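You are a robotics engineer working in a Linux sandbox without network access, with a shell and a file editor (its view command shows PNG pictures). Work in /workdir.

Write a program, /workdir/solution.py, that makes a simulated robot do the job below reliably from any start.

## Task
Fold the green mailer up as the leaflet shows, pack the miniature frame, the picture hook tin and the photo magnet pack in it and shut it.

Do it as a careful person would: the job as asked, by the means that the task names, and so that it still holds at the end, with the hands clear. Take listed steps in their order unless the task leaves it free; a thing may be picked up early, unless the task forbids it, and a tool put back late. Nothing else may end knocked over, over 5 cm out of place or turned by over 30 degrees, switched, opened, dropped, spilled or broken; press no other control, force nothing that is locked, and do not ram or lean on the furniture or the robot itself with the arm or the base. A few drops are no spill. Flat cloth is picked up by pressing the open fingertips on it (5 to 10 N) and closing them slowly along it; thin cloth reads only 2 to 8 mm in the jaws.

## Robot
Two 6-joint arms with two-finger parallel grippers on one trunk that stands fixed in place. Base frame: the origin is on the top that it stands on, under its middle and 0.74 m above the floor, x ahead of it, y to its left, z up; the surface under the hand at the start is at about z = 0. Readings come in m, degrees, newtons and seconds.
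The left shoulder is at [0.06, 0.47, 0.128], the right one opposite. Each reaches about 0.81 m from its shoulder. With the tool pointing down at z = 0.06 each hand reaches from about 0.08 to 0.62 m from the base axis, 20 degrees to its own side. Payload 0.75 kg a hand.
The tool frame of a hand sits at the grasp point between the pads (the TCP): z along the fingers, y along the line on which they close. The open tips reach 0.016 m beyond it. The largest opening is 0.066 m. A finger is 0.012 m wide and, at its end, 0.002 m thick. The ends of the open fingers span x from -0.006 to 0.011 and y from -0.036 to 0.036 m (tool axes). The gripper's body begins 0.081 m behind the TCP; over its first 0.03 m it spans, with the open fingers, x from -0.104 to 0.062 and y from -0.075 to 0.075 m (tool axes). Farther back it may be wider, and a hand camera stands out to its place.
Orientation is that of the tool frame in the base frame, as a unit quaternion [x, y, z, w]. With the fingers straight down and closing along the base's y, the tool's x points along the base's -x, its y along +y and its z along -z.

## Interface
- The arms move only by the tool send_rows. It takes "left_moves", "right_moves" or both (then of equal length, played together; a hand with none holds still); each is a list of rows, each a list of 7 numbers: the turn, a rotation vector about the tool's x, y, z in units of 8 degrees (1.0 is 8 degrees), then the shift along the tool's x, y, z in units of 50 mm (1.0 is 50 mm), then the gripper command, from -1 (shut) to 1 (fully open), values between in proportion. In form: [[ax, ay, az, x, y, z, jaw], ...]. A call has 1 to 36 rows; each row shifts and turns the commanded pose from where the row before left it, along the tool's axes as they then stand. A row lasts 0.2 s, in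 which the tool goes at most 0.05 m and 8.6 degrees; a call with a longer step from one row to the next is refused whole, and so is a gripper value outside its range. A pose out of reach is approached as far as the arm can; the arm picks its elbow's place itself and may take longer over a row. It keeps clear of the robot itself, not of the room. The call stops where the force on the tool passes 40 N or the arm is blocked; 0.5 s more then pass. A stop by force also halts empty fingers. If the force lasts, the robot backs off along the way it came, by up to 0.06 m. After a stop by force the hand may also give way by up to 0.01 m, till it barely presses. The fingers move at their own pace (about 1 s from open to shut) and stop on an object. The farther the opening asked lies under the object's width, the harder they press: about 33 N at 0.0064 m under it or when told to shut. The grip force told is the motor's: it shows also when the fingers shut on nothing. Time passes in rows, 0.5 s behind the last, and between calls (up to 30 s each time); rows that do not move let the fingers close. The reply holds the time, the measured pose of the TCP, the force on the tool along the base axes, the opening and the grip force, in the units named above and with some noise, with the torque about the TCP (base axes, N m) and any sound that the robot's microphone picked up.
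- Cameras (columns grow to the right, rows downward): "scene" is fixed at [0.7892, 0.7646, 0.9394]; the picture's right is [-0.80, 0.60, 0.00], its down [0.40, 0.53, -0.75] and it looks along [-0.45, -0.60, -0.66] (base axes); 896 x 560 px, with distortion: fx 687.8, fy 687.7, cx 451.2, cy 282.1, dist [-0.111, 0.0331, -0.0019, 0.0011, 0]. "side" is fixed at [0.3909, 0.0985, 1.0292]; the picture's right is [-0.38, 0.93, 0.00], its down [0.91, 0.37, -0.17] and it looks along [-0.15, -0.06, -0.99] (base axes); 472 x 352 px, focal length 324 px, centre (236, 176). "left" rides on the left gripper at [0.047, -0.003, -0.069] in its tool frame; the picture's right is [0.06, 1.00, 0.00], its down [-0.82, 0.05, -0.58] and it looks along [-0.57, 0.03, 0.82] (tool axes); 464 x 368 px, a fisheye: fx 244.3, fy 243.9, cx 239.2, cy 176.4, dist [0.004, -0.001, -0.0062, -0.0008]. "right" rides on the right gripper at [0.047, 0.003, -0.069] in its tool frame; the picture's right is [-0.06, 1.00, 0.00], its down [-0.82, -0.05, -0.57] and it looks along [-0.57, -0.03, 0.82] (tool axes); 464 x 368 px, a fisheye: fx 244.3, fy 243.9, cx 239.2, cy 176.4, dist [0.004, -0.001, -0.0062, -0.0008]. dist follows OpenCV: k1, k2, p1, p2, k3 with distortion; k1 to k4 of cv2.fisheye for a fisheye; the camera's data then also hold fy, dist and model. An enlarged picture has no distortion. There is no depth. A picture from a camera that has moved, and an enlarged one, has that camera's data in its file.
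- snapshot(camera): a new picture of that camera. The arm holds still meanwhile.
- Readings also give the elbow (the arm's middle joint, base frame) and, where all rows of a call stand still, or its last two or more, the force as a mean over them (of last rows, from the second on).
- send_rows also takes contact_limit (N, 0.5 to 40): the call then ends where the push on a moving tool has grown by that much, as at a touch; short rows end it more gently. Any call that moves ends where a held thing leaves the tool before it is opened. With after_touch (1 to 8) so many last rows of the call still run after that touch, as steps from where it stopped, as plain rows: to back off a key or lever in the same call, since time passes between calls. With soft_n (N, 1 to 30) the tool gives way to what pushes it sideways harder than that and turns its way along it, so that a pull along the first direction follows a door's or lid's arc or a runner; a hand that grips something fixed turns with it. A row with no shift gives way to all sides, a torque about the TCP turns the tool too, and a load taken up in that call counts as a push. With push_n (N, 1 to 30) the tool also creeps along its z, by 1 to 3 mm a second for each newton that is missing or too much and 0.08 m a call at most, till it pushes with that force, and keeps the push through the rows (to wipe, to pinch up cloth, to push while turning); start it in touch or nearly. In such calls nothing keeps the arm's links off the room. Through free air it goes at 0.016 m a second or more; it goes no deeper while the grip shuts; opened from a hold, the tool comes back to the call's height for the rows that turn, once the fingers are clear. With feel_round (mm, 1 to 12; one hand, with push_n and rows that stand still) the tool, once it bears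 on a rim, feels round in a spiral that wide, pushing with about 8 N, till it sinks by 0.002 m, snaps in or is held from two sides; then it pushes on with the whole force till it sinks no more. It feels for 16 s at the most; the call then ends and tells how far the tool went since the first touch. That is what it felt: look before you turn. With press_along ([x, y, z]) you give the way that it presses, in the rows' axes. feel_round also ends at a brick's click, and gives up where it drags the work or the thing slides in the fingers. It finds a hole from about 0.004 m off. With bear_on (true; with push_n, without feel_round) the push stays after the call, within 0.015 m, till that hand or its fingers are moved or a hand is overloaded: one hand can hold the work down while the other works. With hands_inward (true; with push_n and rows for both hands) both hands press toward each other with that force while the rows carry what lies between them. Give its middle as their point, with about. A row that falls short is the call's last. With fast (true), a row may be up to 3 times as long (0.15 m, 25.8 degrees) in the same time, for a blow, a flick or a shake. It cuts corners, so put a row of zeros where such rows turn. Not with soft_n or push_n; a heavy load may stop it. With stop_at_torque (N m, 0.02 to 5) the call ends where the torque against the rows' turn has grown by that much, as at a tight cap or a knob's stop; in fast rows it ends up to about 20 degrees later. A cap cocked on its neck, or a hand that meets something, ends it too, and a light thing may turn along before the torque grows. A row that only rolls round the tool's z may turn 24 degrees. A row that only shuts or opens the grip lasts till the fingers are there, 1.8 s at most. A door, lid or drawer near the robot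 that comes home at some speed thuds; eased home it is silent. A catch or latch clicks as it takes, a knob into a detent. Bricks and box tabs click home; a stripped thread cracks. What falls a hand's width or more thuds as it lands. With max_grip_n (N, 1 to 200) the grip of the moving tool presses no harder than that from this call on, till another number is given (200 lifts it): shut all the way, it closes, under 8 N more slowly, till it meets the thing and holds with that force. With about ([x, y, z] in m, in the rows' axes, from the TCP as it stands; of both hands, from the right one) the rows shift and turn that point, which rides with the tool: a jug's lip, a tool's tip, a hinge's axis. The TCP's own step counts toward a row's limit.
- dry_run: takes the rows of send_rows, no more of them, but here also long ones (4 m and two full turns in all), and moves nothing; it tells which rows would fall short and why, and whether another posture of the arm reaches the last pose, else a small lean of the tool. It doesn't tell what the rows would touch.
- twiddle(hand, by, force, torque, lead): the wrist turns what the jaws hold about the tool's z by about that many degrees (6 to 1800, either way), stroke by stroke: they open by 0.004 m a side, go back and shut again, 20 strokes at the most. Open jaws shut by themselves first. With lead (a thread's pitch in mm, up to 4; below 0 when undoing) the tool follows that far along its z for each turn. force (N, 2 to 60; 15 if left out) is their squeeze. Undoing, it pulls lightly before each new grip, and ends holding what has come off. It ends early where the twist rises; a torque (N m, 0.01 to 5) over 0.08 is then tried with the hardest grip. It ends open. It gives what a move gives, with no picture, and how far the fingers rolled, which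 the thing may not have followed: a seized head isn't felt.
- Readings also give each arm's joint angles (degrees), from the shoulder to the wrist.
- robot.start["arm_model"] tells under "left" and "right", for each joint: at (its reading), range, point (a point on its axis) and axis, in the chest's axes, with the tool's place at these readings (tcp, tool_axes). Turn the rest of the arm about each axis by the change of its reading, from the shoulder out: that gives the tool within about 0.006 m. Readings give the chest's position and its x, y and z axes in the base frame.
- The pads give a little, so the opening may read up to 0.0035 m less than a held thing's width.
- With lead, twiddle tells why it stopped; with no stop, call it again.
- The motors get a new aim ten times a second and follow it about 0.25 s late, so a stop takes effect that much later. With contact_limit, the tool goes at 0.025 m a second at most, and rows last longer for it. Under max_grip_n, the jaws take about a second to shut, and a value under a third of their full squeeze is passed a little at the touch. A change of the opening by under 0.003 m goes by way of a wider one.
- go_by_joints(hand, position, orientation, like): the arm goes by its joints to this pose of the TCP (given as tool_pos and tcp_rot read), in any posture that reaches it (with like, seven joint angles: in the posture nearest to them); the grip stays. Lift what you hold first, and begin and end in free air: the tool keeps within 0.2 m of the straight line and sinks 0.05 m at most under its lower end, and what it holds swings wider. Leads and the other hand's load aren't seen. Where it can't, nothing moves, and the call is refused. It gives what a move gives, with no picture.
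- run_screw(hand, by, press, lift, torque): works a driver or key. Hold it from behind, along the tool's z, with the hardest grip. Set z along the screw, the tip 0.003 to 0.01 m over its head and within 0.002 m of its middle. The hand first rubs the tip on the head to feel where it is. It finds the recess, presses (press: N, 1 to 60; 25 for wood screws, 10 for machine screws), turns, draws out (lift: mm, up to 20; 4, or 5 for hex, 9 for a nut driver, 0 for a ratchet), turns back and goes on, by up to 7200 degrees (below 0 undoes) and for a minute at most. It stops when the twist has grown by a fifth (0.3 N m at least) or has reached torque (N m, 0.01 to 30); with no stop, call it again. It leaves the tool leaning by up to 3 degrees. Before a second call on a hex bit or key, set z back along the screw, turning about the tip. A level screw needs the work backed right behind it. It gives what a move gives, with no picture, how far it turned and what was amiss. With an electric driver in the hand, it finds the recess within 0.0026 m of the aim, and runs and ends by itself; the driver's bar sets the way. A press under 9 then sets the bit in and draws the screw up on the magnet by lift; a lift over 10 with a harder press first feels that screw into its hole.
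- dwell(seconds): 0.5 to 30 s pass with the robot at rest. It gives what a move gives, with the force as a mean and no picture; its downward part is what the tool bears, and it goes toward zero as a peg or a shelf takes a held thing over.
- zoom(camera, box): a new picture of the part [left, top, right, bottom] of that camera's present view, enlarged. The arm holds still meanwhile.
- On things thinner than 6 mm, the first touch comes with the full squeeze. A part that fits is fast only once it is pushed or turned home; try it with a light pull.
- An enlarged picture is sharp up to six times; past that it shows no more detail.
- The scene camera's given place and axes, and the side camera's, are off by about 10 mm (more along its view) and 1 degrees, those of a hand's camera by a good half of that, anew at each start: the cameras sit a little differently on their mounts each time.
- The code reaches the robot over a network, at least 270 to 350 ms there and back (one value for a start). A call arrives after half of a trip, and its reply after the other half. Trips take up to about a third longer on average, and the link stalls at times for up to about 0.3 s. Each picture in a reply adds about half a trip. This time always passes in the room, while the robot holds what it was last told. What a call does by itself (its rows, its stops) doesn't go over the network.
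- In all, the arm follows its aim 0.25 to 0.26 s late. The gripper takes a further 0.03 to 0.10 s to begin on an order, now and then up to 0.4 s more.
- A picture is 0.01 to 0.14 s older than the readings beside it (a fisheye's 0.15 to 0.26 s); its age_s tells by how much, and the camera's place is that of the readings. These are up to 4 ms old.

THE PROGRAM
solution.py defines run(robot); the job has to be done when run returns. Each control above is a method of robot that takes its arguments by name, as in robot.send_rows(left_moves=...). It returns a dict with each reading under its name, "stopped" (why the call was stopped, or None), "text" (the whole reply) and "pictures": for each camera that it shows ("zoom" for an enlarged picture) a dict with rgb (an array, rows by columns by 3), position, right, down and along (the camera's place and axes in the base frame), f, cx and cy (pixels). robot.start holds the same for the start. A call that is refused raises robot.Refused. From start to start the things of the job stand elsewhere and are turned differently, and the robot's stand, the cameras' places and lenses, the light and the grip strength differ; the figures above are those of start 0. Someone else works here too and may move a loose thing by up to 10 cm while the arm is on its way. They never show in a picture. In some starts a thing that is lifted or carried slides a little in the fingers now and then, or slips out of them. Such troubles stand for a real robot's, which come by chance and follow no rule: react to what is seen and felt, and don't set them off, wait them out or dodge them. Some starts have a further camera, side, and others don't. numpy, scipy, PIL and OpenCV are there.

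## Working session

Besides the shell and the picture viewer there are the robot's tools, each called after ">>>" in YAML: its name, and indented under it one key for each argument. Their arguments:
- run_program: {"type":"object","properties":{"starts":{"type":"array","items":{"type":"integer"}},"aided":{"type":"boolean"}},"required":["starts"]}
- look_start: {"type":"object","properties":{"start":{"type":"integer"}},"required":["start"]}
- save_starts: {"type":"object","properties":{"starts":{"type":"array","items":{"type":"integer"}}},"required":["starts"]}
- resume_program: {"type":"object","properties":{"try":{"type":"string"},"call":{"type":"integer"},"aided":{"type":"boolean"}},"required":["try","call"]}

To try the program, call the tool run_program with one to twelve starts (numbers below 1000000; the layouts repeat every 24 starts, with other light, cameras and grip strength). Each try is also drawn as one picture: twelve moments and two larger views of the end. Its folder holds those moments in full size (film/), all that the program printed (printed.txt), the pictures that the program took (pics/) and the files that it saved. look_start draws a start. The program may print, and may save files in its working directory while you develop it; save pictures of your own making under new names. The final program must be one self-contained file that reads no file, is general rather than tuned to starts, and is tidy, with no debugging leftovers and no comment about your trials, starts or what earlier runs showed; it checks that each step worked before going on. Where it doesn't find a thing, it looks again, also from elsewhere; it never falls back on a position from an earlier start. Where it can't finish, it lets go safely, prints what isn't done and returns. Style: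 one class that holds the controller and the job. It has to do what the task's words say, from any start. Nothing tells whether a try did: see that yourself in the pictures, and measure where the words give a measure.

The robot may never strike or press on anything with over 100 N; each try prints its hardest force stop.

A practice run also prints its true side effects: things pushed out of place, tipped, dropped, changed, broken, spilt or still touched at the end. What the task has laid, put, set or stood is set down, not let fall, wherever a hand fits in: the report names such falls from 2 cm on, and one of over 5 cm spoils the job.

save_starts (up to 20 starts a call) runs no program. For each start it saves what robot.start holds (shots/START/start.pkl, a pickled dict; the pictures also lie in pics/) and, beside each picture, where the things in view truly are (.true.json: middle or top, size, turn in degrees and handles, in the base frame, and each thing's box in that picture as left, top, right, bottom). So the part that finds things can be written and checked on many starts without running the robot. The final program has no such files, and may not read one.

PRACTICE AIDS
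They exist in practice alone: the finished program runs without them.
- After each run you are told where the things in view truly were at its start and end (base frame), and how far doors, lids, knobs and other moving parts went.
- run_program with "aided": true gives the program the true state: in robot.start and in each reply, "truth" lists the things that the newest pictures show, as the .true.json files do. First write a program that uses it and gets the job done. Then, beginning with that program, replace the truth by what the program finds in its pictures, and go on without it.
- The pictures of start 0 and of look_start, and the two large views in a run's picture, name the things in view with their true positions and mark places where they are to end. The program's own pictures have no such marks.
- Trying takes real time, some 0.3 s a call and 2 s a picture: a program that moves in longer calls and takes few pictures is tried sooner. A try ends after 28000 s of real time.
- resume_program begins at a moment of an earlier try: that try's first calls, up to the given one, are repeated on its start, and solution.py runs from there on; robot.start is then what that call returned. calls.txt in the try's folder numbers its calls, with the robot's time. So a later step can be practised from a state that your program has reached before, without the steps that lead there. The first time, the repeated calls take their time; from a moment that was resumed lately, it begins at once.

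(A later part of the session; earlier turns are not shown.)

View /tmp/sides.png

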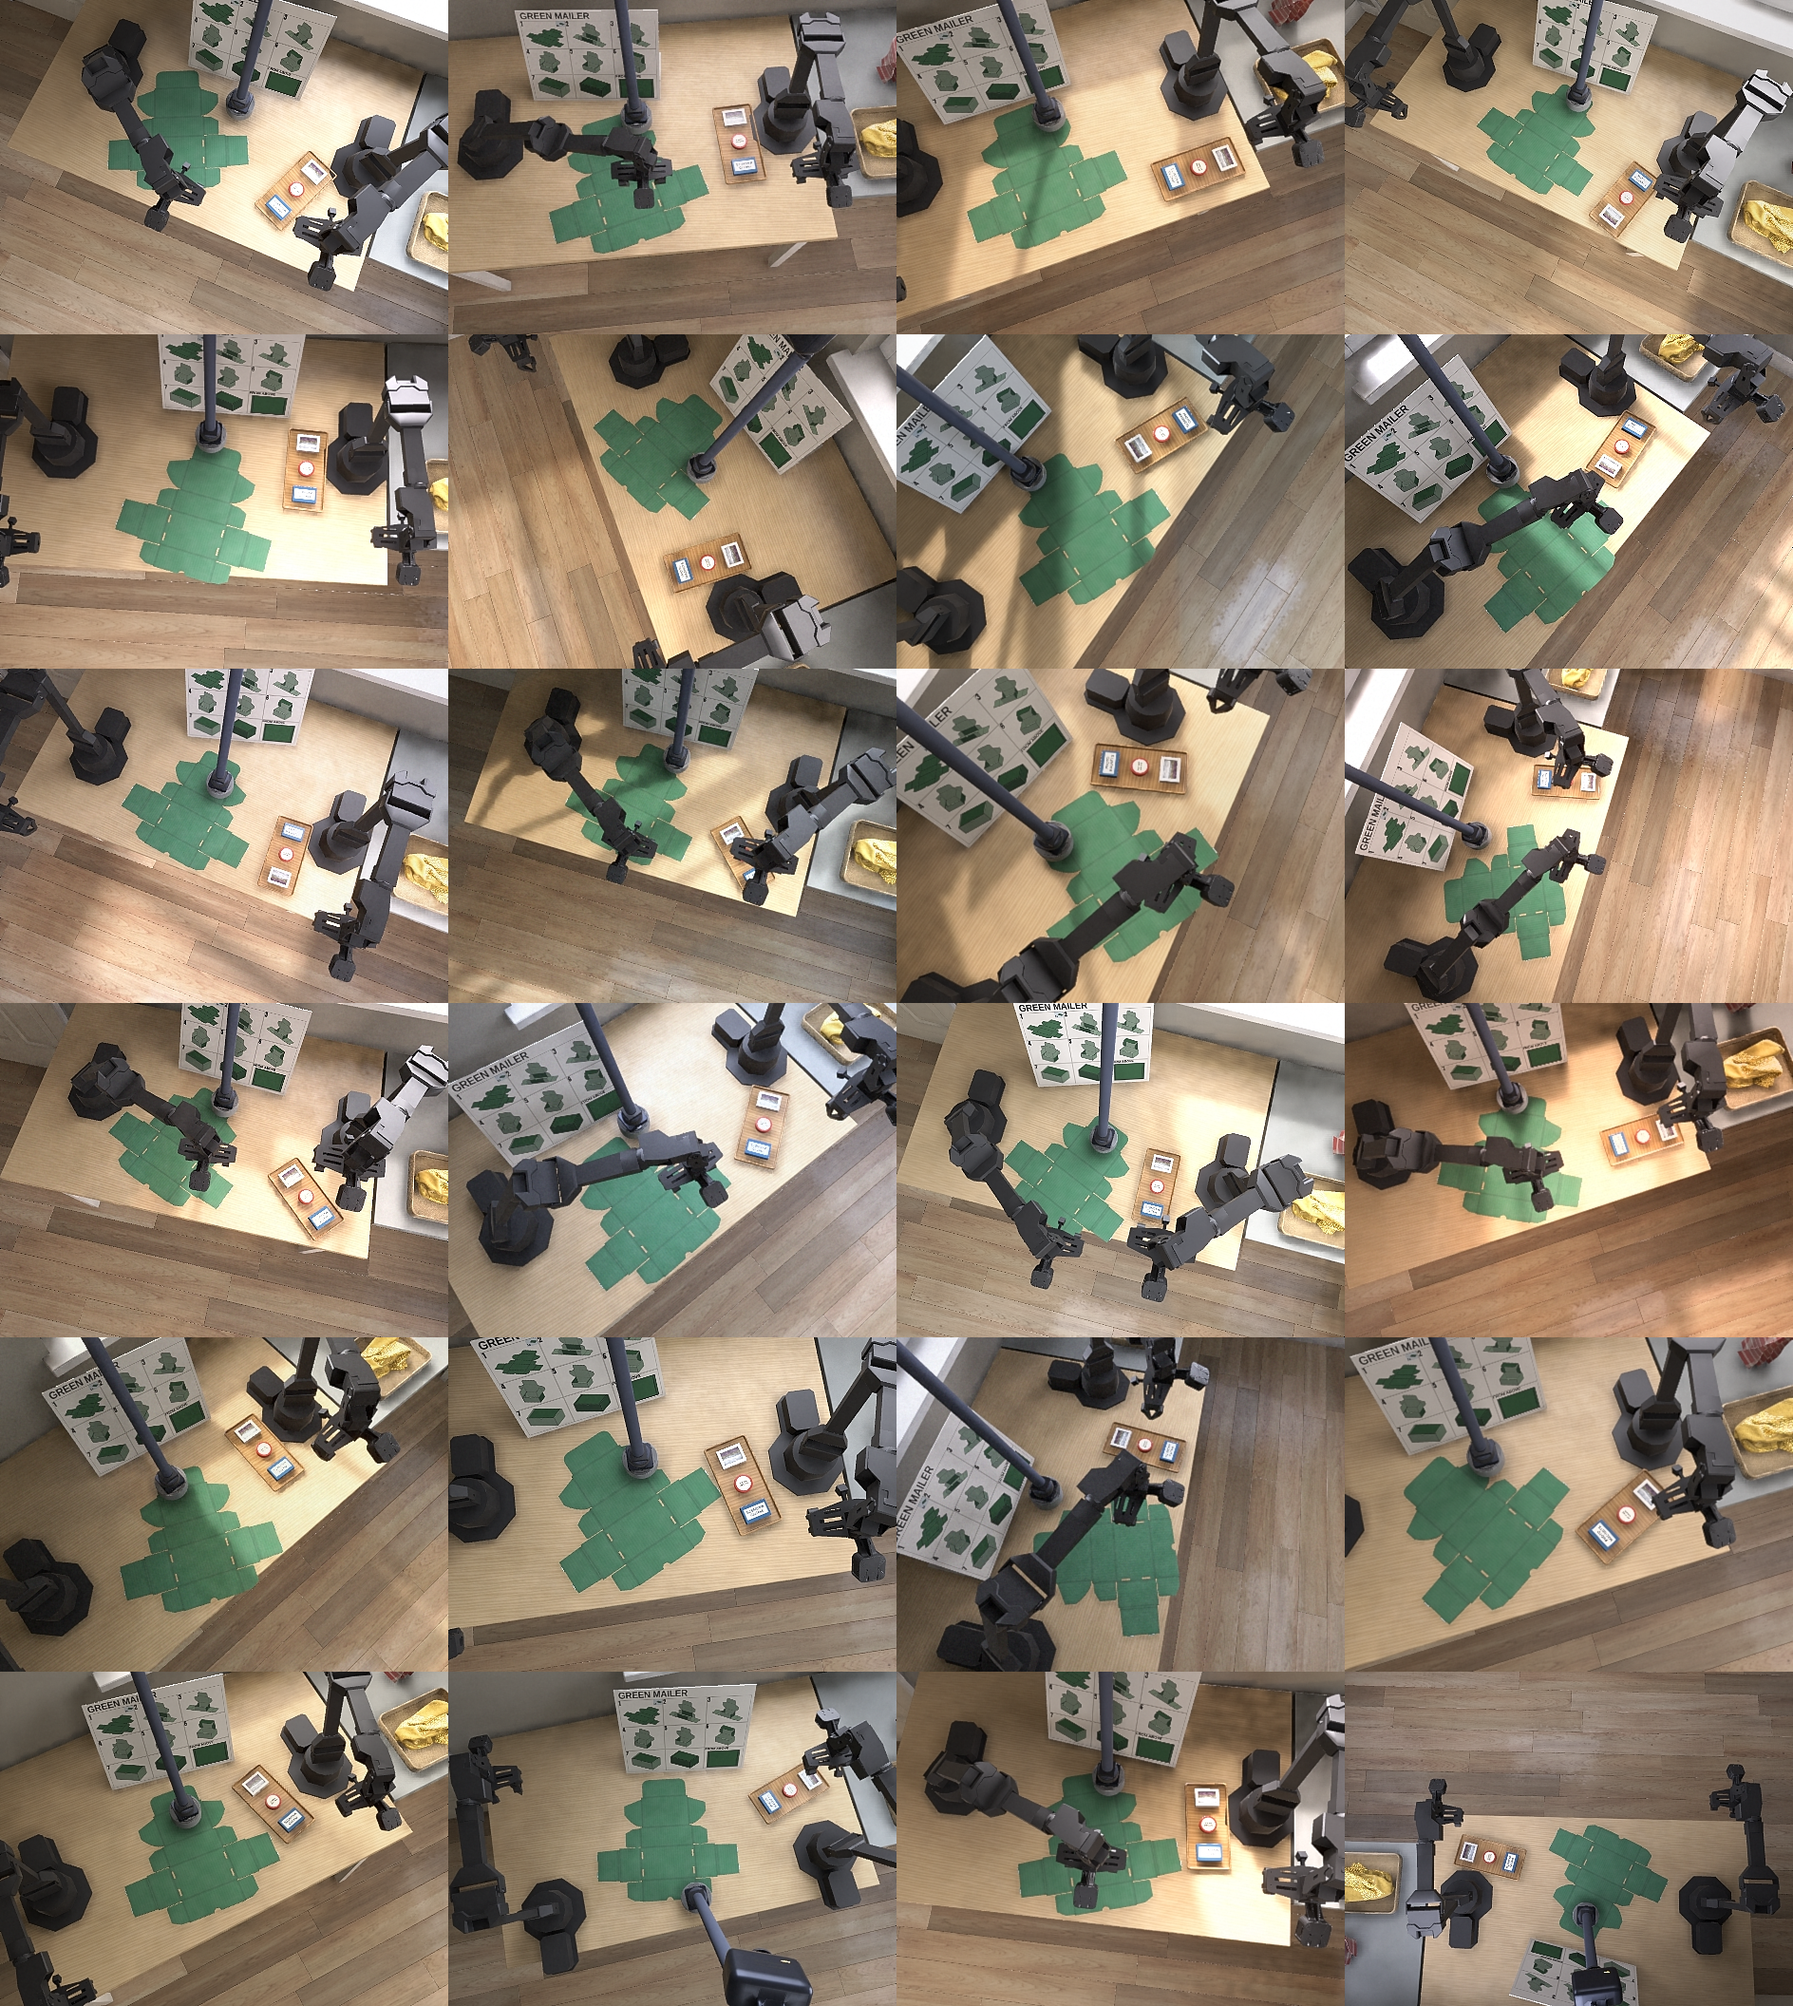

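```bash
mkdir -p /workdir/dev; cd /workdir; cat > dev/vis.py <<'E'
import json,numpy as np,cv2
from PIL import Image
def load(base):
    c=json.load(open(base+'.json')); c={k:(np.array(v) if isinstance(v,list) else v) for k,v in c.items()}
    c['rgb']=np.array(Image.open(base+'.png').convert('RGB')); return c
def project(c,P):
    P=np.asarray(P,float); d=P-c['position']
    x=d@c['right'];y=d@c['down'];z=d@c['along']
    fy=c.get('fy',c['f']); m=c.get('model')
    if m=='fisheye':
        r=np.hypot(x,y)+1e-12; th=np.arctan2(r,z); k=c['dist']
        t=th*(1+k[0]*th**2+k[1]*th**4+k[2]*th**6+k[3]*th**8); a=x/r*t;b=y/r*t
    else:
        a=x/z;b=y/z
        if m=='radial':
            k1,k2,p1,p2,k3=c['dist']; r2=a*a+b*b; s=1+k1*r2+k2*r2**2+k3*r2**3
            a,b=a*s+2*p1*a*b+p2*(r2+2*a*a), b*s+p1*(r2+2*b*b)+2*p2*a*b
    return np.stack([c['f']*a+c['cx'],fy*b+c['cy']],-1)
def rect(c,org,yaw,xr,yr,res,z=0.003):
    xs=np.arange(xr[0],xr[1],res);ys=np.arange(yr[0],yr[1],res)
    X,Y=np.meshgrid(xs,ys,indexing='ij'); a=np.radians(yaw)
    P=np.stack([org[0]+X*np.cos(a)-Y*np.sin(a),org[1]+X*np.sin(a)+Y*np.cos(a),X*0+z],-1)
    uv=project(c,P).astype(np.float32)-0.5
    return cv2.remap(c['rgb'],uv[...,0],uv[...,1],cv2.INTER_CUBIC)
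E
python3 - <<'E'
import sys; sys.path.insert(0,'dev')
from vis import *
c=load('runs/003_start2/pics/007_zoom')
im=rect(c,(0.241,-0.077),4.4,(-0.35,0.17),(-0.28,0.28),0.0004)
Image.fromarray(im).save('/tmp/r.png'); print(im.shape)
E
```

```text
(1300, 1400, 3)
```

View /tmp/r.png

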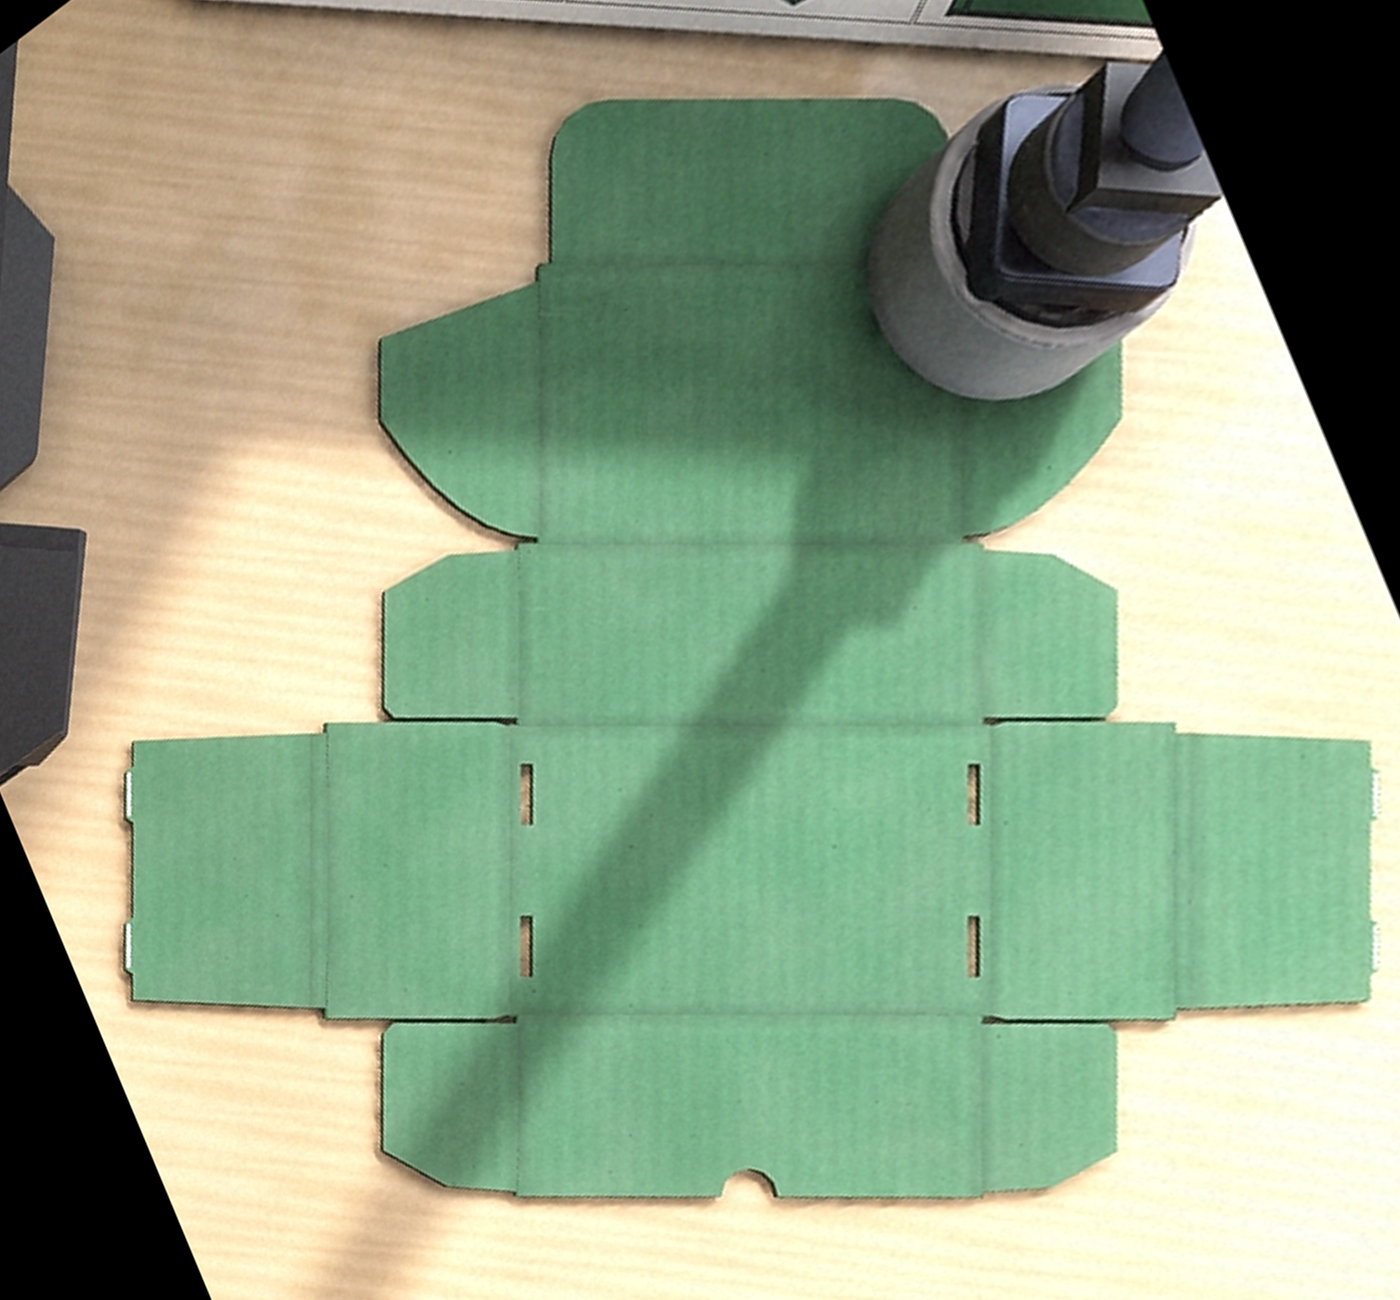

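```bash
cd /workdir; cat > solution.py <<'E'
import numpy as np, time
from scipy.spatial.transform import Rotation as Ro
def run(robot):
    def show(tag,r):
        print(tag,'t',r['time'],r['stopped'],list(r['pictures']),'L',r['left_tool_pos'],r['left_tcp_rot'],r['left_force'],r['left_gripper_width'],'R',r['right_tool_pos'],r['right_force'], 'wall',round(time.time()-t0,1))
    t0=time.time()
    r=robot.start; show('start',r)
    Z=[0,0,0,0,0,0,1]
    r=robot.send_rows(left_moves=[Z]); show('zero',r); print(r['text']); print([k for k in r])
    r=robot.send_rows(left_moves=[Z]); show('zero',r)
    r=robot.send_rows(left_moves=[[0,0,0,0.4,-0.9,0,1]]*5); show('mv',r)
    r=robot.send_rows(left_moves=[Z]*3); show('zero',r)
    r=robot.send_rows(left_moves=[Z]*3); show('zero',r)
    r=robot.send_rows(left_moves=[[0,0,0,0,-0.9,0.5,-1]]*5); show('mv',r)
    r=robot.dwell(seconds=1); show('dwell',r)
    for i in range(4):
        r=robot.send_rows(left_moves=[[0,0,0,0,0,0.04,-1]]); show('dn2',r)
    for i in range(4):
        r=robot.send_rows(left_moves=[[0,0,0,0,0,-0.04,-1]]); show('up2',r)
    for i in range(4):
        r=robot.send_rows(left_moves=[[0,0,0,0.04,0,0,-1]]); show('x2',r)
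    r=robot.dry_run(left_moves=[[0,0,0,0,-6,0,-1]]); print(r['text'])
    r=robot.send_rows(left_moves=[[0,0,0,0,0,0.2,-1]]*22,contact_limit=4); show('touch',r); print(r['text'])
    r=robot.send_rows(left_moves=[[0,0,0,0,0,0,-1]]*3); show('zero',r)
    for i in range(4):
        r=robot.send_rows(left_moves=[[0,0,0,0,0,0.1,-1]]); show('dn5',r)
    r=robot.snapshot(camera='left'); show('snap',r)
    r=robot.snapshot(camera='scene'); show('snap',r)
    try:
        r=robot.send_rows(left_moves=[Z],pictures=False); show('nopic',r)
    except Exception as e: print(repr(e))
E
```

```text
(no output)
```

>>> run_program:
  starts: [2]
  aided: true

```text
start 2: the program crashed; ended at 7 s after 6 calls; force stops 0; side effects: none; picture: runs/004_start2/film.png
truly, at the start (base frame, m): green mailer middle [0.241, -0.077, 0.002], turned 94.0 degrees; miniature frame middle [0.311, 0.467, 0.013], turned -179.0 degrees; green mailer inside top [0.237, -0.077, 0.003], turned 94.0 degrees; picture hook tin middle [0.312, 0.382, 0.013], turned -179.0 degrees; photo magnet pack middle [0.313, 0.297, 0.013], turned -179.0 degrees; green mailer left inner wall middle [0.257, -0.282, 0.002], turned to 0.0 degrees (shut 90.0, open 0.0); gift tray middle [0.312, 0.382, 0.006], turned -179.0 degrees; green mailer left wall top middle [0.254, -0.244, 0.002], turned to 0.0 degrees (shut 90.0, open 0.0); green mailer left front ear middle [0.34, -0.185, 0.002], turned to -0.0 degrees (shut 90.0, open 0.0); green mailer left outer wall middle [0.251, -0.206, 0.002], turned to -0.0 degrees (shut 90.0, open 0.0); green mailer left back ear middle [0.159, -0.199, 0.002], turned to 0.0 degrees (shut 90.0, open 0.0)
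truly, at the end (base frame, m): green mailer middle [0.241, -0.077, 0.002], turned 94.0 degrees; miniature frame middle [0.311, 0.467, 0.013], turned -179.0 degrees; green mailer inside top [0.237, -0.077, 0.003], turned 94.0 degrees; picture hook tin middle [0.312, 0.382, 0.013], turned -179.0 degrees; photo magnet pack middle [0.313, 0.297, 0.013], turned -179.0 degrees; green mailer left inner wall middle [0.257, -0.282, 0.002], turned to 0.0 degrees (shut 90.0, open 0.0); green mailer right inner wall middle [0.225, 0.129, 0.002], turned to 0.0 degrees (shut 90.0, open 0.0); green mailer left wall top middle [0.254, -0.244, 0.002], turned to 0.0 degrees (shut 90.0, open 0.0); green mailer right wall top middle [0.228, 0.09, 0.002], turned to 0.0 degrees (shut 90.0, open 0.0); green mailer left front ear middle [0.34, -0.185, 0.002], turned to -0.0 degrees (shut 90.0, open 0.0); gift tray middle [0.312, 0.382, 0.006], turned -179.0 degrees; green mailer left outer wall middle [0.251, -0.206, 0.002], turned to -0.0 degrees (shut 90.0, open 0.0); green mailer right outer wall middle [0.231, 0.052, 0.002], turned to -0.0 degrees (shut 90.0, open 0.0); green mailer right front ear middle [0.322, 0.045, 0.002], turned to -0.0 degrees (shut 90.0, open 0.0); green mailer right back ear middle [0.141, 0.031, 0.002], turned to 0.0 degrees (shut 90.0, open 0.0); green mailer left back ear middle [0.159, -0.199, 0.002], turned to 0.0 degrees (shut 90.0, open 0.0)
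truly, parts that move: green mailer left inner wall turns from 90 (shut) to 0 (open) degrees: 0 at the start, 0 to 0 on the way, 0 at the end; green mailer left wall top turns from 90 (shut) to 0 (open) degrees: 0 at the start, 0 to 0 on the way, 0 at the end; green mailer left front ear turns from 90 (shut) to 0 (open) degrees: -0 at the start, -0 to -0 on the way, -0 at the end; green mailer left outer wall turns from 90 (shut) to 0 (open) degrees: -0 at the start, -0 to -0 on the way, -0 at the end; green mailer left back ear turns from 90 (shut) to 0 (open) degrees: 0 at the start, 0 to 0 on the way, 0 at the end; green mailer right inner wall turns from 90 (shut) to 0 (open) degrees: 0 at the start, 0 to 0 on the way, 0 at the end; green mailer right wall top turns from 90 (shut) to 0 (open) degrees: 0 at the start, 0 to 0 on the way, 0 at the end; green mailer right outer wall turns from 90 (shut) to 0 (open) degrees: -0 at the start, -0 to -0 on the way, -0 at the end
left_tool_pos: [0.3491, 0.4635, 0.3176]
left_tcp_rot: [0.0, 1.0, 0.0, -0.006]
left_force: [-2.7, 0.4, -2.1]
left_mean force: [-2.07, -0.64, -2.02]
left_torque: [0.06, -0.14, -0.02]
left_gripper_width: 0.066
left_grasp_force: 0.1
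left_joint angles: [1.2, -10.6, 0.0, 84.4, 0.1, 106.9, 1.2]
left_elbow: [0.0639, 0.4701, 0.4339]
right_tool_pos: [0.3957, -0.47, 0.2033]
right_tcp_rot: [-0.002, 1.0, -0.001, -0.007]
right_force: [2.4, -0.3, 1.3]
right_mean force: [1.43, 0.38, 1.78]
right_torque: [-0.02, 0.16, -0.01]
right_gripper_width: 0.066
right_grasp_force: 0.1
right_joint angles: [0.1, -3.8, 0.0, 99.1, -0.1, 85.4, -0.2]
right_elbow: [0.0999, -0.4701, 0.4309]
left joints allow a turn about the tool's z of: [170.0, -170.0]
chest position: [-0.0, 0.0001, 0.1279]
chest axes: [[1.0, 0.0, 0.0], [0.0, 1.0, 0.0], [0.0, 0.0, 1.0]]
['stopped', 'text', 'time', 'left_tool_pos', 'left_tcp_rot', 'left_force', 'left_mean force', 'left_torque', 'left_gripper_width', 'left_grasp_force', 'left_joint angles', 'left_elbow', 'right_tool_pos', 'right_tcp_rot', 'right_force', 'right_mean force', 'right_torque', 'right_gripper_width', 'right_grasp_force', 'right_joint angles', 'right_elbow', "left joints allow a turn about the tool's z of", 'chest position', 'chest axes', 'truth', 'pictures']
zero t 1.9 None [] L [0.3491, 0.4635, 0.3176] [0.0, 1.0, 0.0, -0.006] [-2.2, -0.7, -2.2] 0.066 R [0.3957, -0.47, 0.2032] [2.2, -0.1, 1.2] wall 1.7
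mv t 3.8 None [] L [0.246, 0.2404, 0.3182] [0.001, 1.0, 0.004, -0.004] [-3.5, 4.4, -5.3] 0.066 R [0.3957, -0.47, 0.2032] [1.4, -0.2, 1.6] wall 3.0
zero t 5.2 None [] L [0.2464, 0.2399, 0.3183] [-0.001, 1.0, 0.003, -0.004] [-1.4, 3.2, -1.9] 0.066 R [0.3956, -0.4701, 0.2031] [0.4, 0.0, 0.8] wall 4.0
zero t 6.6 None [] L [0.2465, 0.2399, 0.3184] [-0.001, 1.0, 0.003, -0.004] [-1.4, 3.8, -2.1] 0.066 R [0.3956, -0.4701, 0.2031] [1.5, 0.6, 0.8] wall 5.8
Traceback (most recent call last):
  File "solution.py", line 14, in run
    r=robot.send_rows(left_moves=[[0,0,0,0,-0.9,0.5,-1]]*5); show('mv',r)
Refused: row 1 steps farther than a row can; nothing moved
```

```bash
cd /workdir; d=$(ls -d runs/*/ | tail -1); cat $d/printed.txt; ls $d/pics
```

```text
start t 0.0 None ['scene', 'right', 'left', 'side'] L [0.3491, 0.4637, 0.3176] [0.0, 1.0, 0.0, -0.006] [-0.5, -0.5, 0.0] 0.066 R [0.3955, -0.47, 0.2033] [-0.2, -0.6, -0.4] wall 0.0
zero t 0.9 None [] L [0.3491, 0.4635, 0.3176] [0.0, 1.0, 0.0, -0.006] [-2.7, 0.4, -2.1] 0.066 R [0.3957, -0.47, 0.2033] [2.4, -0.3, 1.3] wall 0.8
time: 0.9
left_tool_pos: [0.3491, 0.4635, 0.3176]
left_tcp_rot: [0.0, 1.0, 0.0, -0.006]
left_force: [-2.7, 0.4, -2.1]
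left_mean force: [-2.07, -0.64, -2.02]
left_torque: [0.06, -0.14, -0.02]
left_gripper_width: 0.066
left_grasp_force: 0.1
left_joint angles: [1.2, -10.6, 0.0, 84.4, 0.1, 106.9, 1.2]
left_elbow: [0.0639, 0.4701, 0.4339]
right_tool_pos: [0.3957, -0.47, 0.2033]
right_tcp_rot: [-0.002, 1.0, -0.001, -0.007]
right_force: [2.4, -0.3, 1.3]
right_mean force: [1.43, 0.38, 1.78]
right_torque: [-0.02, 0.16, -0.01]
right_gripper_width: 0.066
right_grasp_force: 0.1
right_joint angles: [0.1, -3.8, 0.0, 99.1, -0.1, 85.4, -0.2]
right_elbow: [0.0999, -0.4701, 0.4309]
left joints allow a turn about the tool's z of: [170.0, -170.0]
chest position: [-0.0, 0.0001, 0.1279]
chest axes: [[1.0, 0.0, 0.0], [0.0, 1.0, 0.0], [0.0, 0.0, 1.0]]
['stopped', 'text', 'time', 'left_tool_pos', 'left_tcp_rot', 'left_force', 'left_mean force', 'left_torque', 'left_gripper_width', 'left_grasp_force', 'left_joint angles', 'left_elbow', 'right_tool_pos', 'right_tcp_rot', 'right_force', 'right_mean force', 'right_torque', 'right_gripper_width', 'right_grasp_force', 'right_joint angles', 'right_elbow', "left joints allow a turn about the tool's z of", 'chest position', 'chest axes', 'truth', 'pictures']
zero t 1.9 None [] L [0.3491, 0.4635, 0.3176] [0.0, 1.0, 0.0, -0.006] [-2.2, -0.7, -2.2] 0.066 R [0.3957, -0.47, 0.2032] [2.2, -0.1, 1.2] wall 1.7
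mv t 3.8 None [] L [0.246, 0.2404, 0.3182] [0.001, 1.0, 0.004, -0.004] [-3.5, 4.4, -5.3] 0.066 R [0.3957, -0.47, 0.2032] [1.4, -0.2, 1.6] wall 3.0
zero t 5.2 None [] L [0.2464, 0.2399, 0.3183] [-0.001, 1.0, 0.003, -0.004] [-1.4, 3.2, -1.9] 0.066 R [0.3956, -0.4701, 0.2031] [0.4, 0.0, 0.8] wall 4.0
zero t 6.6 None [] L [0.2465, 0.2399, 0.3184] [-0.001, 1.0, 0.003, -0.004] [-1.4, 3.8, -2.1] 0.066 R [0.3956, -0.4701, 0.2031] [1.5, 0.6, 0.8] wall 5.8
Traceback (most recent call last):
  File "solution.py", line 14, in run
    r=robot.send_rows(left_moves=[[0,0,0,0,-0.9,0.5,-1]]*5); show('mv',r)
Refused: row 1 steps farther than a row can; nothing moved
000_left.json
000_left.png
000_right.json
000_right.png
000_scene.json
000_scene.png
000_side.json
000_side.png
```

```bash
cd /workdir; sed -i 's/0,-0.9,0.5,-1\]\]\*5/0,-0.8,0.5,-1]]*5/; s/^def run(robot):/import builtins\nF=open("log.txt","w")\ndef print(*a): builtins.print(*a,file=F,flush=True)\ndef run(robot):/; s/; print(r\[.text.\]); print(\[k for k in r\])//' solution.py
```

```text
(no output)
```

>>> run_program:
  starts: [2]
  aided: true

```text
start 2: the program crashed; ended at 37 s after 27 calls; force stops 0; side effects: gift mailer right side is still touched; picture: runs/005_start2/film.png
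truly, at the start (base frame, m): green mailer middle [0.241, -0.077, 0.002], turned 94.0 degrees; miniature frame middle [0.311, 0.467, 0.013], turned -179.0 degrees; green mailer inside top [0.237, -0.077, 0.003], turned 94.0 degrees; picture hook tin middle [0.312, 0.382, 0.013], turned -179.0 degrees; photo magnet pack middle [0.313, 0.297, 0.013], turned -179.0 degrees; green mailer left inner wall middle [0.257, -0.282, 0.002], turned to 0.0 degrees (shut 90.0, open 0.0); gift tray middle [0.312, 0.382, 0.006], turned -179.0 degrees; green mailer left wall top middle [0.254, -0.244, 0.002], turned to 0.0 degrees (shut 90.0, open 0.0); green mailer left front ear middle [0.34, -0.185, 0.002], turned to -0.0 degrees (shut 90.0, open 0.0); green mailer left outer wall middle [0.251, -0.206, 0.002], turned to -0.0 degrees (shut 90.0, open 0.0); green mailer left back ear middle [0.159, -0.199, 0.002], turned to 0.0 degrees (shut 90.0, open 0.0)
truly, at the end (base frame, m): green mailer middle [0.242, -0.08, 0.002], turned 95.0 degrees; miniature frame middle [0.311, 0.467, 0.013], turned -179.0 degrees; green mailer inside top [0.238, -0.081, 0.003], turned 95.0 degrees; picture hook tin middle [0.312, 0.382, 0.013], turned -179.0 degrees; photo magnet pack middle [0.313, 0.297, 0.013], turned -179.0 degrees; green mailer right outer wall middle [0.232, 0.048, 0.002], turned to -0.0 degrees (shut 90.0, open 0.0); green mailer right wall top middle [0.229, 0.087, 0.002], turned to 0.1 degrees (shut 90.0, open 0.0); green mailer right front ear middle [0.323, 0.042, 0.002], turned to 0.1 degrees (shut 90.0, open 0.0); green mailer right back ear middle [0.143, 0.027, 0.002], turned to 0.0 degrees (shut 90.0, open 0.0); green mailer right inner wall middle [0.226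, 0.125, 0.002], turned to -0.0 degrees (shut 90.0, open 0.0); green mailer front wall middle [0.334, -0.073, 0.002], turned to 0.0 degrees (shut 90.0, open 0.0); green mailer back wall middle [0.15, -0.088, 0.002], turned to 0.0 degrees (shut 90.0, open 0.0); green mailer right lid wing middle [0.052, 0.013, 0.002], turned to 0.0 degrees (shut 90.0, open 0.0); green mailer lid middle [0.06, -0.095, 0.002], turned to -0.0 degrees (shut 90.0, open 0.0); green mailer left outer wall middle [0.252, -0.209, 0.002], turned to 0.0 degrees (shut 90.0, open 0.0); green mailer left front ear middle [0.342, -0.188, 0.002], turned to -0.0 degrees (shut 90.0, open 0.0)
truly, parts that move: green mailer left inner wall turns from 90 (shut) to 0 (open) degrees: 0 at the start, 0 to 0 on the way, 0 at the end; green mailer left wall top turns from 90 (shut) to 0 (open) degrees: 0 at the start, 0 to 0 on the way, 0 at the end; green mailer left front ear turns from 90 (shut) to 0 (open) degrees: -0 at the start, -0 to -0 on the way, -0 at the end; green mailer left outer wall turns from 90 (shut) to 0 (open) degrees: -0 at the start, -0 to -0 on the way, 0 at the end; green mailer left back ear turns from 90 (shut) to 0 (open) degrees: 0 at the start, 0 to 0 on the way, 0 at the end; green mailer right inner wall turns from 90 (shut) to 0 (open) degrees: 0 at the start, 0 to 0 on the way, -0 at the end; green mailer right wall top turns from 90 (shut) to 0 (open) degrees: 0 at the start, 0 to 0.1 on the way, 0.1 at the end; green mailer right outer wall turns from 90 (shut) to 0 (open) degrees: -0 at the start, -0 to -0 on the way, -0 at the end
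Traceback (most recent call last):
  File "solution.py", line 30, in run
    r=robot.snapshot(camera='left'); show('snap',r)
                                     ~~~~^^^^^^^^^^
  File "solution.py", line 8, in show
    print(tag,'t',r['time'],r['stopped'],list(r['pictures']),'L',r['left_tool_pos'],r['left_tcp_rot'],r['left_force'],r['left_gripper_width'],'R',r['right_tool_pos'],r['right_force'], 'wall',round(time.time()-t0,1))
                  ~^^^^^^^^
KeyError: 'time'
```

```bash
cd /workdir; d=$(ls -d runs/*/ | tail -1); ls $d; tail -n +7 $d/log.txt | sed 's/ R \[.*wall/ wall/' | grep -v -e '^right' -e '^chest'
```

```text
calls.txt
film
film.png
log.txt
pics
printed.txt
solution.py
mv t 8.4 None [] L [0.2459, 0.0428, 0.1896] [0.002, 1.0, 0.012, -0.003] [-4.0, 8.4, -3.0] 0.0 wall 7.7
dwell t 10.3 None [] L [0.2461, 0.0419, 0.1895] [0.002, 1.0, 0.011, -0.003] [-3.9, 9.2, -2.1] 0.0 wall 9.3
dn2 t 11.3 None [] L [0.2464, 0.0411, 0.1896] [0.001, 1.0, 0.009, -0.003] [-2.1, 4.9, 0.0] 0.0 wall 11.1
dn2 t 12.3 None [] L [0.247, 0.0397, 0.1891] [0.001, 1.0, 0.006, -0.001] [-0.2, -1.2, 3.4] 0.0 wall 12.1
dn2 t 13.3 None [] L [0.2469, 0.0396, 0.1875] [0.001, 1.0, 0.006, -0.001] [0.2, -0.9, 2.9] 0.0 wall 13.0
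dn2 t 14.3 None [] L [0.2472, 0.0396, 0.1858] [0.001, 1.0, 0.005, -0.001] [0.3, -1.2, 3.7] 0.0 wall 14.0
up2 t 15.4 None [] L [0.2472, 0.0396, 0.1855] [0.001, 1.0, 0.005, -0.001] [-3.3, 5.7, -0.9] 0.0 wall 14.9
up2 t 16.4 None [] L [0.2469, 0.0403, 0.1859] [0.001, 1.0, 0.009, -0.002] [-5.2, 9.9, -2.6] 0.0 wall 16.8
up2 t 17.4 None [] L [0.2466, 0.0403, 0.1877] [0.001, 1.0, 0.009, -0.003] [-4.6, 9.0, -3.0] 0.0 wall 17.7
up2 t 18.5 None [] L [0.2466, 0.0408, 0.1891] [0.001, 1.0, 0.009, -0.003] [-3.6, 8.8, -4.6] 0.0 wall 18.5
x2 t 19.5 None [] L [0.2467, 0.0408, 0.1892] [0.001, 1.0, 0.009, -0.003] [-3.1, 7.6, -2.8] 0.0 wall 19.7
x2 t 20.5 None [] L [0.2454, 0.04, 0.1894] [0.0, 1.0, 0.009, -0.003] [-1.0, 2.3, -0.3] 0.0 wall 20.6
x2 t 21.5 None [] L [0.2436, 0.0393, 0.1891] [0.0, 1.0, 0.01, -0.003] [2.9, -4.5, 2.5] 0.0 wall 22.8
x2 t 22.6 None [] L [0.2407, 0.0389, 0.1882] [0.0, 1.0, 0.011, -0.003] [1.9, -6.2, 2.8] 0.0 wall 24.0
left hand would fall short: row 1 (row 1: the arm is stretched; short by 0.219 m and 0.0 degrees; no clear posture reaches the last pose from here)
touch t 31.2 stopped in row 19 (left hand): the force on the tool changed by as much as was asked; the commanded pose now lies on the row's line, as far along as the tool got [] L [0.2407, 0.0409, 0.0177] [-0.001, 1.0, 0.004, -0.001] [0.7, -0.6, 0.4] 0.0 wall 33.2
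time: 31.2
left_tool_pos: [0.2407, 0.0409, 0.0177]
left_tcp_rot: [-0.001, 1.0, 0.004, -0.001]
left_force: [0.7, -0.6, 0.4]
left_torque: [-0.24, -0.03, 0.0]
left_gripper_width: 0.0
left_grasp_force: 23.2
left_joint angles: [67.2, 30.1, 0.0, 87.7, -0.1, 62.6, 67.3]
left_elbow: [0.1379, 0.284, 0.358]
left joints allow a turn about the tool's z of: [240.0, -100.0]
stopped in row 19 (left hand): the force on the tool changed by as much as was asked; the commanded pose now lies on the row's line, as far along as the tool got
zero t 32.6 None [] L [0.2396, 0.043, 0.0179] [-0.001, 1.0, 0.01, -0.003] [-0.1, 1.6, -0.5] 0.0 wall 36.1
dn5 t 33.7 None [] L [0.2401, 0.0419, 0.018] [-0.001, 1.0, 0.007, -0.002] [0.3, -0.4, 2.8] 0.0 wall 37.0
dn5 t 34.7 None [] L [0.2407, 0.0409, 0.0177] [-0.001, 1.0, 0.004, 0.0] [-0.1, 0.7, 12.0] 0.0 wall 38.5
dn5 t 35.7 None [] L [0.2416, 0.0395, 0.0176] [-0.001, 1.0, 0.001, 0.001] [-1.7, 3.4, 16.7] 0.0 wall 40.3
dn5 t 36.7 None [] L [0.242, 0.0375, 0.0176] [0.0, 1.0, -0.004, 0.004] [-1.9, 4.6, 23.5] 0.0 wall 42.1
```

```bash
cd /workdir; cat > dev/lib.py <<'E'
import numpy as np, time, pickle, cv2
from scipy.spatial.transform import Rotation as Ro, Slerp
LOG=open('log.txt','w')
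def log(*a): print(*a,file=LOG,flush=True)
def unit(v): v=np.asarray(v,float); return v/np.linalg.norm(v)
def rz(a): return Ro.from_euler('z',a,degrees=True).as_matrix()
def rot(ax,a): return Ro.from_rotvec(unit(ax)*np.radians(a)).as_matrix()
def frame(z,x=None,y=None):
    z=unit(z)
    if x is not None:
        x=unit(np.array(x,float)-z*np.dot(x,z)); y=np.cross(z,x)
    else:
        y=unit(np.array(y,float)-z*np.dot(y,z)); x=np.cross(y,z)
    return np.stack([x,y,z],1)
def lean(tilt,toward):
    "tool z: tilt deg from straight down, the tip pointing toward azimuth"
    t,a=np.radians([tilt,toward]); return np.array([np.sin(t)*np.cos(a),np.sin(t)*np.sin(a),-np.cos(t)])
TIP=0.015
def mm(v): return np.round(np.asarray(v)*1000,1).tolist()
class Dev:
    def __init__(s,robot,state=None):
        s.robot=robot; s.r=robot.start; s.n=0; s.truth={}; s.O=np.zeros(3); s.yaw=0.
        s.cmd={h:[np.array(s.r[h+'_tool_pos']),Ro.from_quat(s.r[h+'_tcp_rot']).as_matrix(),1.0] for h in('left','right')}
        if state: s.__dict__.update(state)
        s.take(s.r); s.marks={}; s.pics=[]
    def mark(s,name):
        s.marks[name]=pickle.dumps({k:v for k,v in s.__dict__.items() if k not in('robot','r','marks','pics')})
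        pickle.dump(s.marks,open('marks.pkl','wb')); log('MARK',name,s.n)
    def take(s,r):
        if 'time' in r: s.r=r
        s.seen={t['name']:t for t in r.get('truth',[])}; s.truth.update(s.seen)
    def call(s,name,**k):
        r=getattr(s.robot,name)(**k); s.n+=1; s.take(r)
        if r.get('stopped'): log('  STOP',r['stopped'])
        for l in r['text'].split('\n'):
            if 'sound' in l or 'click' in l or 'heard' in l or 'short' in l: log('  TEXT',l)
        return r
    def sync(s):
        m=s.truth['green mailer']; s.O=np.array([*m['centre'][:2],0]); s.yaw=m['yaw']-90
    def W(s,p): return s.O+rz(s.yaw)@(np.array(p,float)/1000)
    def M(s,p): return rz(-s.yaw)@(np.array(p)-s.O)*1000
    def pose(s,p,R,jaw=-1,off=(0,0,15)):
        R=rz(s.yaw)@R; return [s.W(p)-R@np.array(off)/1000,R,jaw]
    def meas(s,h): return np.array(s.r[h+'_tool_pos']),Ro.from_quat(s.r[h+'_tcp_rot']).as_matrix()
    def tip(s,h):
        p,R=s.meas(h); return s.M(p+R[:,2]*TIP)
    def move(s,left=None,right=None,v=0.2,w=38,**kw):
        paths={h:p for h,p in(('left',left),('right',right)) if p}
        n=max(len(p) for p in paths.values()); rows={h:[] for h in paths}
        for i in range(n):
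            goal={h:p[min(i,len(p)-1)] for h,p in paths.items()}; k=1
            for h,g in goal.items():
                c=s.cmd[h]
                k=max(k,np.linalg.norm(g[0]-c[0])/(v*0.2),np.degrees(Ro.from_matrix(c[1].T@g[1]).magnitude())/(w*0.2))
            k=int(np.ceil(k-1e-6))
            for h,g in goal.items():
                p,R,j=s.cmd[h]; dr=Ro.from_matrix(R.T@g[1]).as_rotvec()/k; dp=(g[0]-p)/k
                for _ in range(k):
                    rows[h].append([*map(float,np.degrees(dr)/8),*map(float,R.T@dp/0.05),float(g[2])]); R=R@Ro.from_rotvec(dr).as_matrix()
                s.cmd[h]=[np.array(g[0]),g[1],g[2]]
        N=len(next(iter(rows.values())))
        for i in range(0,N,36):
            r=s.call('send_rows',**{h+'_moves':x[i:i+36] for h,x in rows.items()},**kw)
        return r
    def angles(s):
        return ' '.join(f"{''.join(w[0] for w in n.split()[2:]) if n!='green mailer lid' else 'lid'}={t['now']:.0f}" for n,t in sorted(s.seen.items()) if 'now' in t)
    def show(s,tag):
        o=[]
        for h in('left','right'):
            c=s.cmd[h]; o.append(f"{h[0].upper()} tip{np.round(s.tip(h)).astype(int).tolist()} err{np.round(s.tip(h)-s.M(c[0]+c[1][:,2]*TIP)).astype(int).tolist()} F{np.round(rz(-s.yaw)@s.r[h+'_force']).astype(int).tolist()} w{s.r[h+'_gripper_width']*1000:.0f}")
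        m=s.truth.get('green mailer')
        log(f"[{s.n}] {tag}:",' | '.join(o).replace(', ',','),'| box',np.round(s.M(m['centre'])).astype(int).tolist(),round(m['yaw']-90-s.yaw),m['tilt'],'|',s.angles())
    def proj(s,c,P):
        d=np.asarray(P)-c['position']; return np.array([c['f']*(d@c['right'])/(d@c['along'])+c['cx'],c['f']*(d@c['down'])/(d@c['along'])+c['cy']])
    def look(s,tag,cam='scene',at=(0,0,40),size=220):
        if cam in('left','right'): r=s.call('snapshot',camera=cam); p=r['pictures'][cam]
        else:
            if not hasattr(s,'cams'): s.cams={k:{a:b for a,b in v.items() if a!='rgb'}|{'shape':v['rgb'].shape} for k,v in s.robot.start['pictures'].items()}
            c=s.cams[cam]; P=s.W(at); u=s.proj(c,P); h=c['f']*size/1000/np.linalg.norm(P-c['position']); H,Wd=c['shape'][:2]
            box=[max(0,u[0]-h),max(0,u[1]-h*H/Wd),min(Wd,u[0]+h),min(H,u[1]+h*H/Wd)]
            r=s.call('zoom',camera=cam,box=[int(b) for b in box]); p=r['pictures']['zoom']
        im=p['rgb'][...,::-1].copy(); im=cv2.resize(im,(int(im.shape[1]*375/im.shape[0]),375),interpolation=cv2.INTER_AREA)
        t=np.zeros((375,600,3),np.uint8); t[:,:im.shape[1]]=im[:,:600]
        cv2.putText(t,f'{s.n} {tag}',(5,20),0,0.6,(0,0,255),2); s.pics.append(t)
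        P=s.pics+[t*0]*(-len(s.pics)%3)
        cv2.imwrite('sheet.jpg',np.vstack([np.hstack(P[i:i+3]) for i in range(0,len(P),3)]))
        log(f'   look {tag}',s.angles()); return p
E
cat > dev/mk.py <<'E'
import sys,pickle,glob,base64
src=open('/workdir/dev/lib.py').read()
st='STATE=None\n'
if len(sys.argv)>2:
    d=glob.glob(f'/workdir/runs/{sys.argv[2]}*')[0]; b=pickle.load(open(d+'/marks.pkl','rb'))[sys.argv[3]]
    st=f'import base64\nSTATE=pickle.loads(base64.b64decode({base64.b64encode(b)!r}))\n'; print(d.split('/')[-1],'call',pickle.loads(b)['n'])
open('/workdir/solution.py','w').write(src+st+open(sys.argv[1]).read())
E
cat > dev/last.sh <<'E'
d=$(ls -d /workdir/runs/*/ | tail -1); echo $d; cat $d/log.txt; tail -5 $d/printed.txt; cp $d/sheet.jpg /tmp/sheet.jpg 2>/dev/null
E
cat > dev/e1.py <<'E'
def run(robot):
    s=Dev(robot); s.sync()
    Rl=frame(lean(20,-90),x=(-1,0,0)); Rr=frame(lean(40,90),x=(-1,0,0))
    # left holds the base, right slides its tip against the inner wall's edge
    s.move(left=[s.pose((0,30,150),Rl),s.pose((0,30,20),Rl)],right=[s.pose((0,-270,150),Rr),s.pose((0,-270,20),Rr)]); s.show('hover')
    s.look('hover','left'); s.look('hover','right')
    s.move(left=[s.pose((0,30,-10),Rl)],right=[s.pose((0,-265,-4),Rr)],v=0.05); s.show('down')
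    s.mark('down')
    s.look('down',at=(0,-240,10),size=80)
    for y in(-250,-240,-232,-224):
        s.move(right=[s.pose((0,y,-4),Rr)],v=0.05); s.show(f'slide {y}')
    s.look('slid',at=(0,-240,10),size=80); s.look('slid','right')
    for y,z in((-224,10),(-220,25),(-212,45),(-195,70)):
        s.move(right=[s.pose((0,y,z),Rr)],v=0.05); s.show(f'lift {z}')
        s.look(f'lift {z}',at=(0,-200,10),size=130)
    s.move(right=[s.pose((0,-260,90),Rr)]); s.show('off')
    s.look('off',at=(0,-200,10),size=130)
E
python3 dev/mk.py dev/e1.py
```

```text
(no output)
```

>>> run_program:
  starts: [2]
  aided: true

```text
start 2: the program ran to its end; ended at 22 s after 21 calls; force stops 1, the hardest at 46 N; side effects: gift mailer is still touched; picture: runs/006_start2/film.png
truly, at the start (base frame, m): green mailer middle [0.241, -0.077, 0.002], turned 94.0 degrees; miniature frame middle [0.311, 0.467, 0.013], turned -179.0 degrees; green mailer inside top [0.237, -0.077, 0.003], turned 94.0 degrees; picture hook tin middle [0.312, 0.382, 0.013], turned -179.0 degrees; photo magnet pack middle [0.313, 0.297, 0.013], turned -179.0 degrees; green mailer left inner wall middle [0.257, -0.282, 0.002], turned to 0.0 degrees (shut 90.0, open 0.0); gift tray middle [0.312, 0.382, 0.006], turned -179.0 degrees; green mailer left wall top middle [0.254, -0.244, 0.002], turned to 0.0 degrees (shut 90.0, open 0.0); green mailer left front ear middle [0.34, -0.185, 0.002], turned to -0.0 degrees (shut 90.0, open 0.0); green mailer left outer wall middle [0.251, -0.206, 0.002], turned to -0.0 degrees (shut 90.0, open 0.0); green mailer left back ear middle [0.159, -0.199, 0.002], turned to 0.0 degrees (shut 90.0, open 0.0)
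truly, at the end (base frame, m): green mailer middle [0.242, -0.077, 0.002], turned 95.0 degrees; miniature frame middle [0.311, 0.467, 0.013], turned -179.0 degrees; green mailer inside top [0.238, -0.077, 0.003], turned 95.0 degrees; picture hook tin middle [0.312, 0.382, 0.013], turned -179.0 degrees; photo magnet pack middle [0.313, 0.297, 0.013], turned -179.0 degrees; green mailer back wall middle [0.15, -0.085, 0.002], turned to -0.0 degrees (shut 90.0, open 0.0); green mailer front wall middle [0.333, -0.069, 0.002], turned to 0.0 degrees (shut 90.0, open 0.0); green mailer right outer wall middle [0.231, 0.051, 0.002], turned to 0.0 degrees (shut 90.0, open 0.0); green mailer right back ear middle [0.142, 0.03, 0.002], turned to 0.0 degrees (shut 90.0, open 0.0); green mailer left inner wall middle [0.26, -0.282, 0.002], turned to -0.0 degrees (shut 90.0, open 0.0); green mailer right front ear middle [0.323, 0.045, 0.002], turned to 0.0 degrees (shut 90.0, open 0.0); green mailer right wall top middle [0.228, 0.09, 0.002], turned to -0.0 degrees (shut 90.0, open 0.0); green mailer left wall top middle [0.256, -0.244, 0.002], turned to 0.0 degrees (shut 90.0, open 0.0); green mailer left outer wall middle [0.253, -0.206, 0.002], turned to 0.0 degrees (shut 90.0, open 0.0); green mailer left back ear middle [0.162, -0.2, 0.002], turned to 0.0 degrees (shut 90.0, open 0.0); green mailer left front ear middle [0.342, -0.184, 0.002], turned to -0.0 degrees (shut 90.0, open 0.0)
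truly, parts that move: green mailer left inner wall turns from 90 (shut) to 0 (open) degrees: 0 at the start, 0 to 0 on the way, -0 at the end; green mailer left wall top turns from 90 (shut) to 0 (open) degrees: 0 at the start, 0 to 0 on the way, 0 at the end; green mailer left front ear turns from 90 (shut) to 0 (open) degrees: -0 at the start, -0 to -0 on the way, -0 at the end; green mailer left outer wall turns from 90 (shut) to 0 (open) degrees: -0 at the start, -0 to -0 on the way, 0 at the end; green mailer left back ear turns from 90 (shut) to 0 (open) degrees: 0 at the start, 0 to 0 on the way, 0 at the end; green mailer back wall turns from 90 (shut) to 0 (open) degrees: -0 at the start, -0 to -0 on the way, -0 at the end; green mailer front wall turns from 90 (shut) to 0 (open) degrees: 0 at the start, 0 to 0 on the way, 0 at the end; green mailer right outer wall turns from 90 (shut) to 0 (open) degrees: -0 at the start, -0 to -0 on the way, 0 at the end
```

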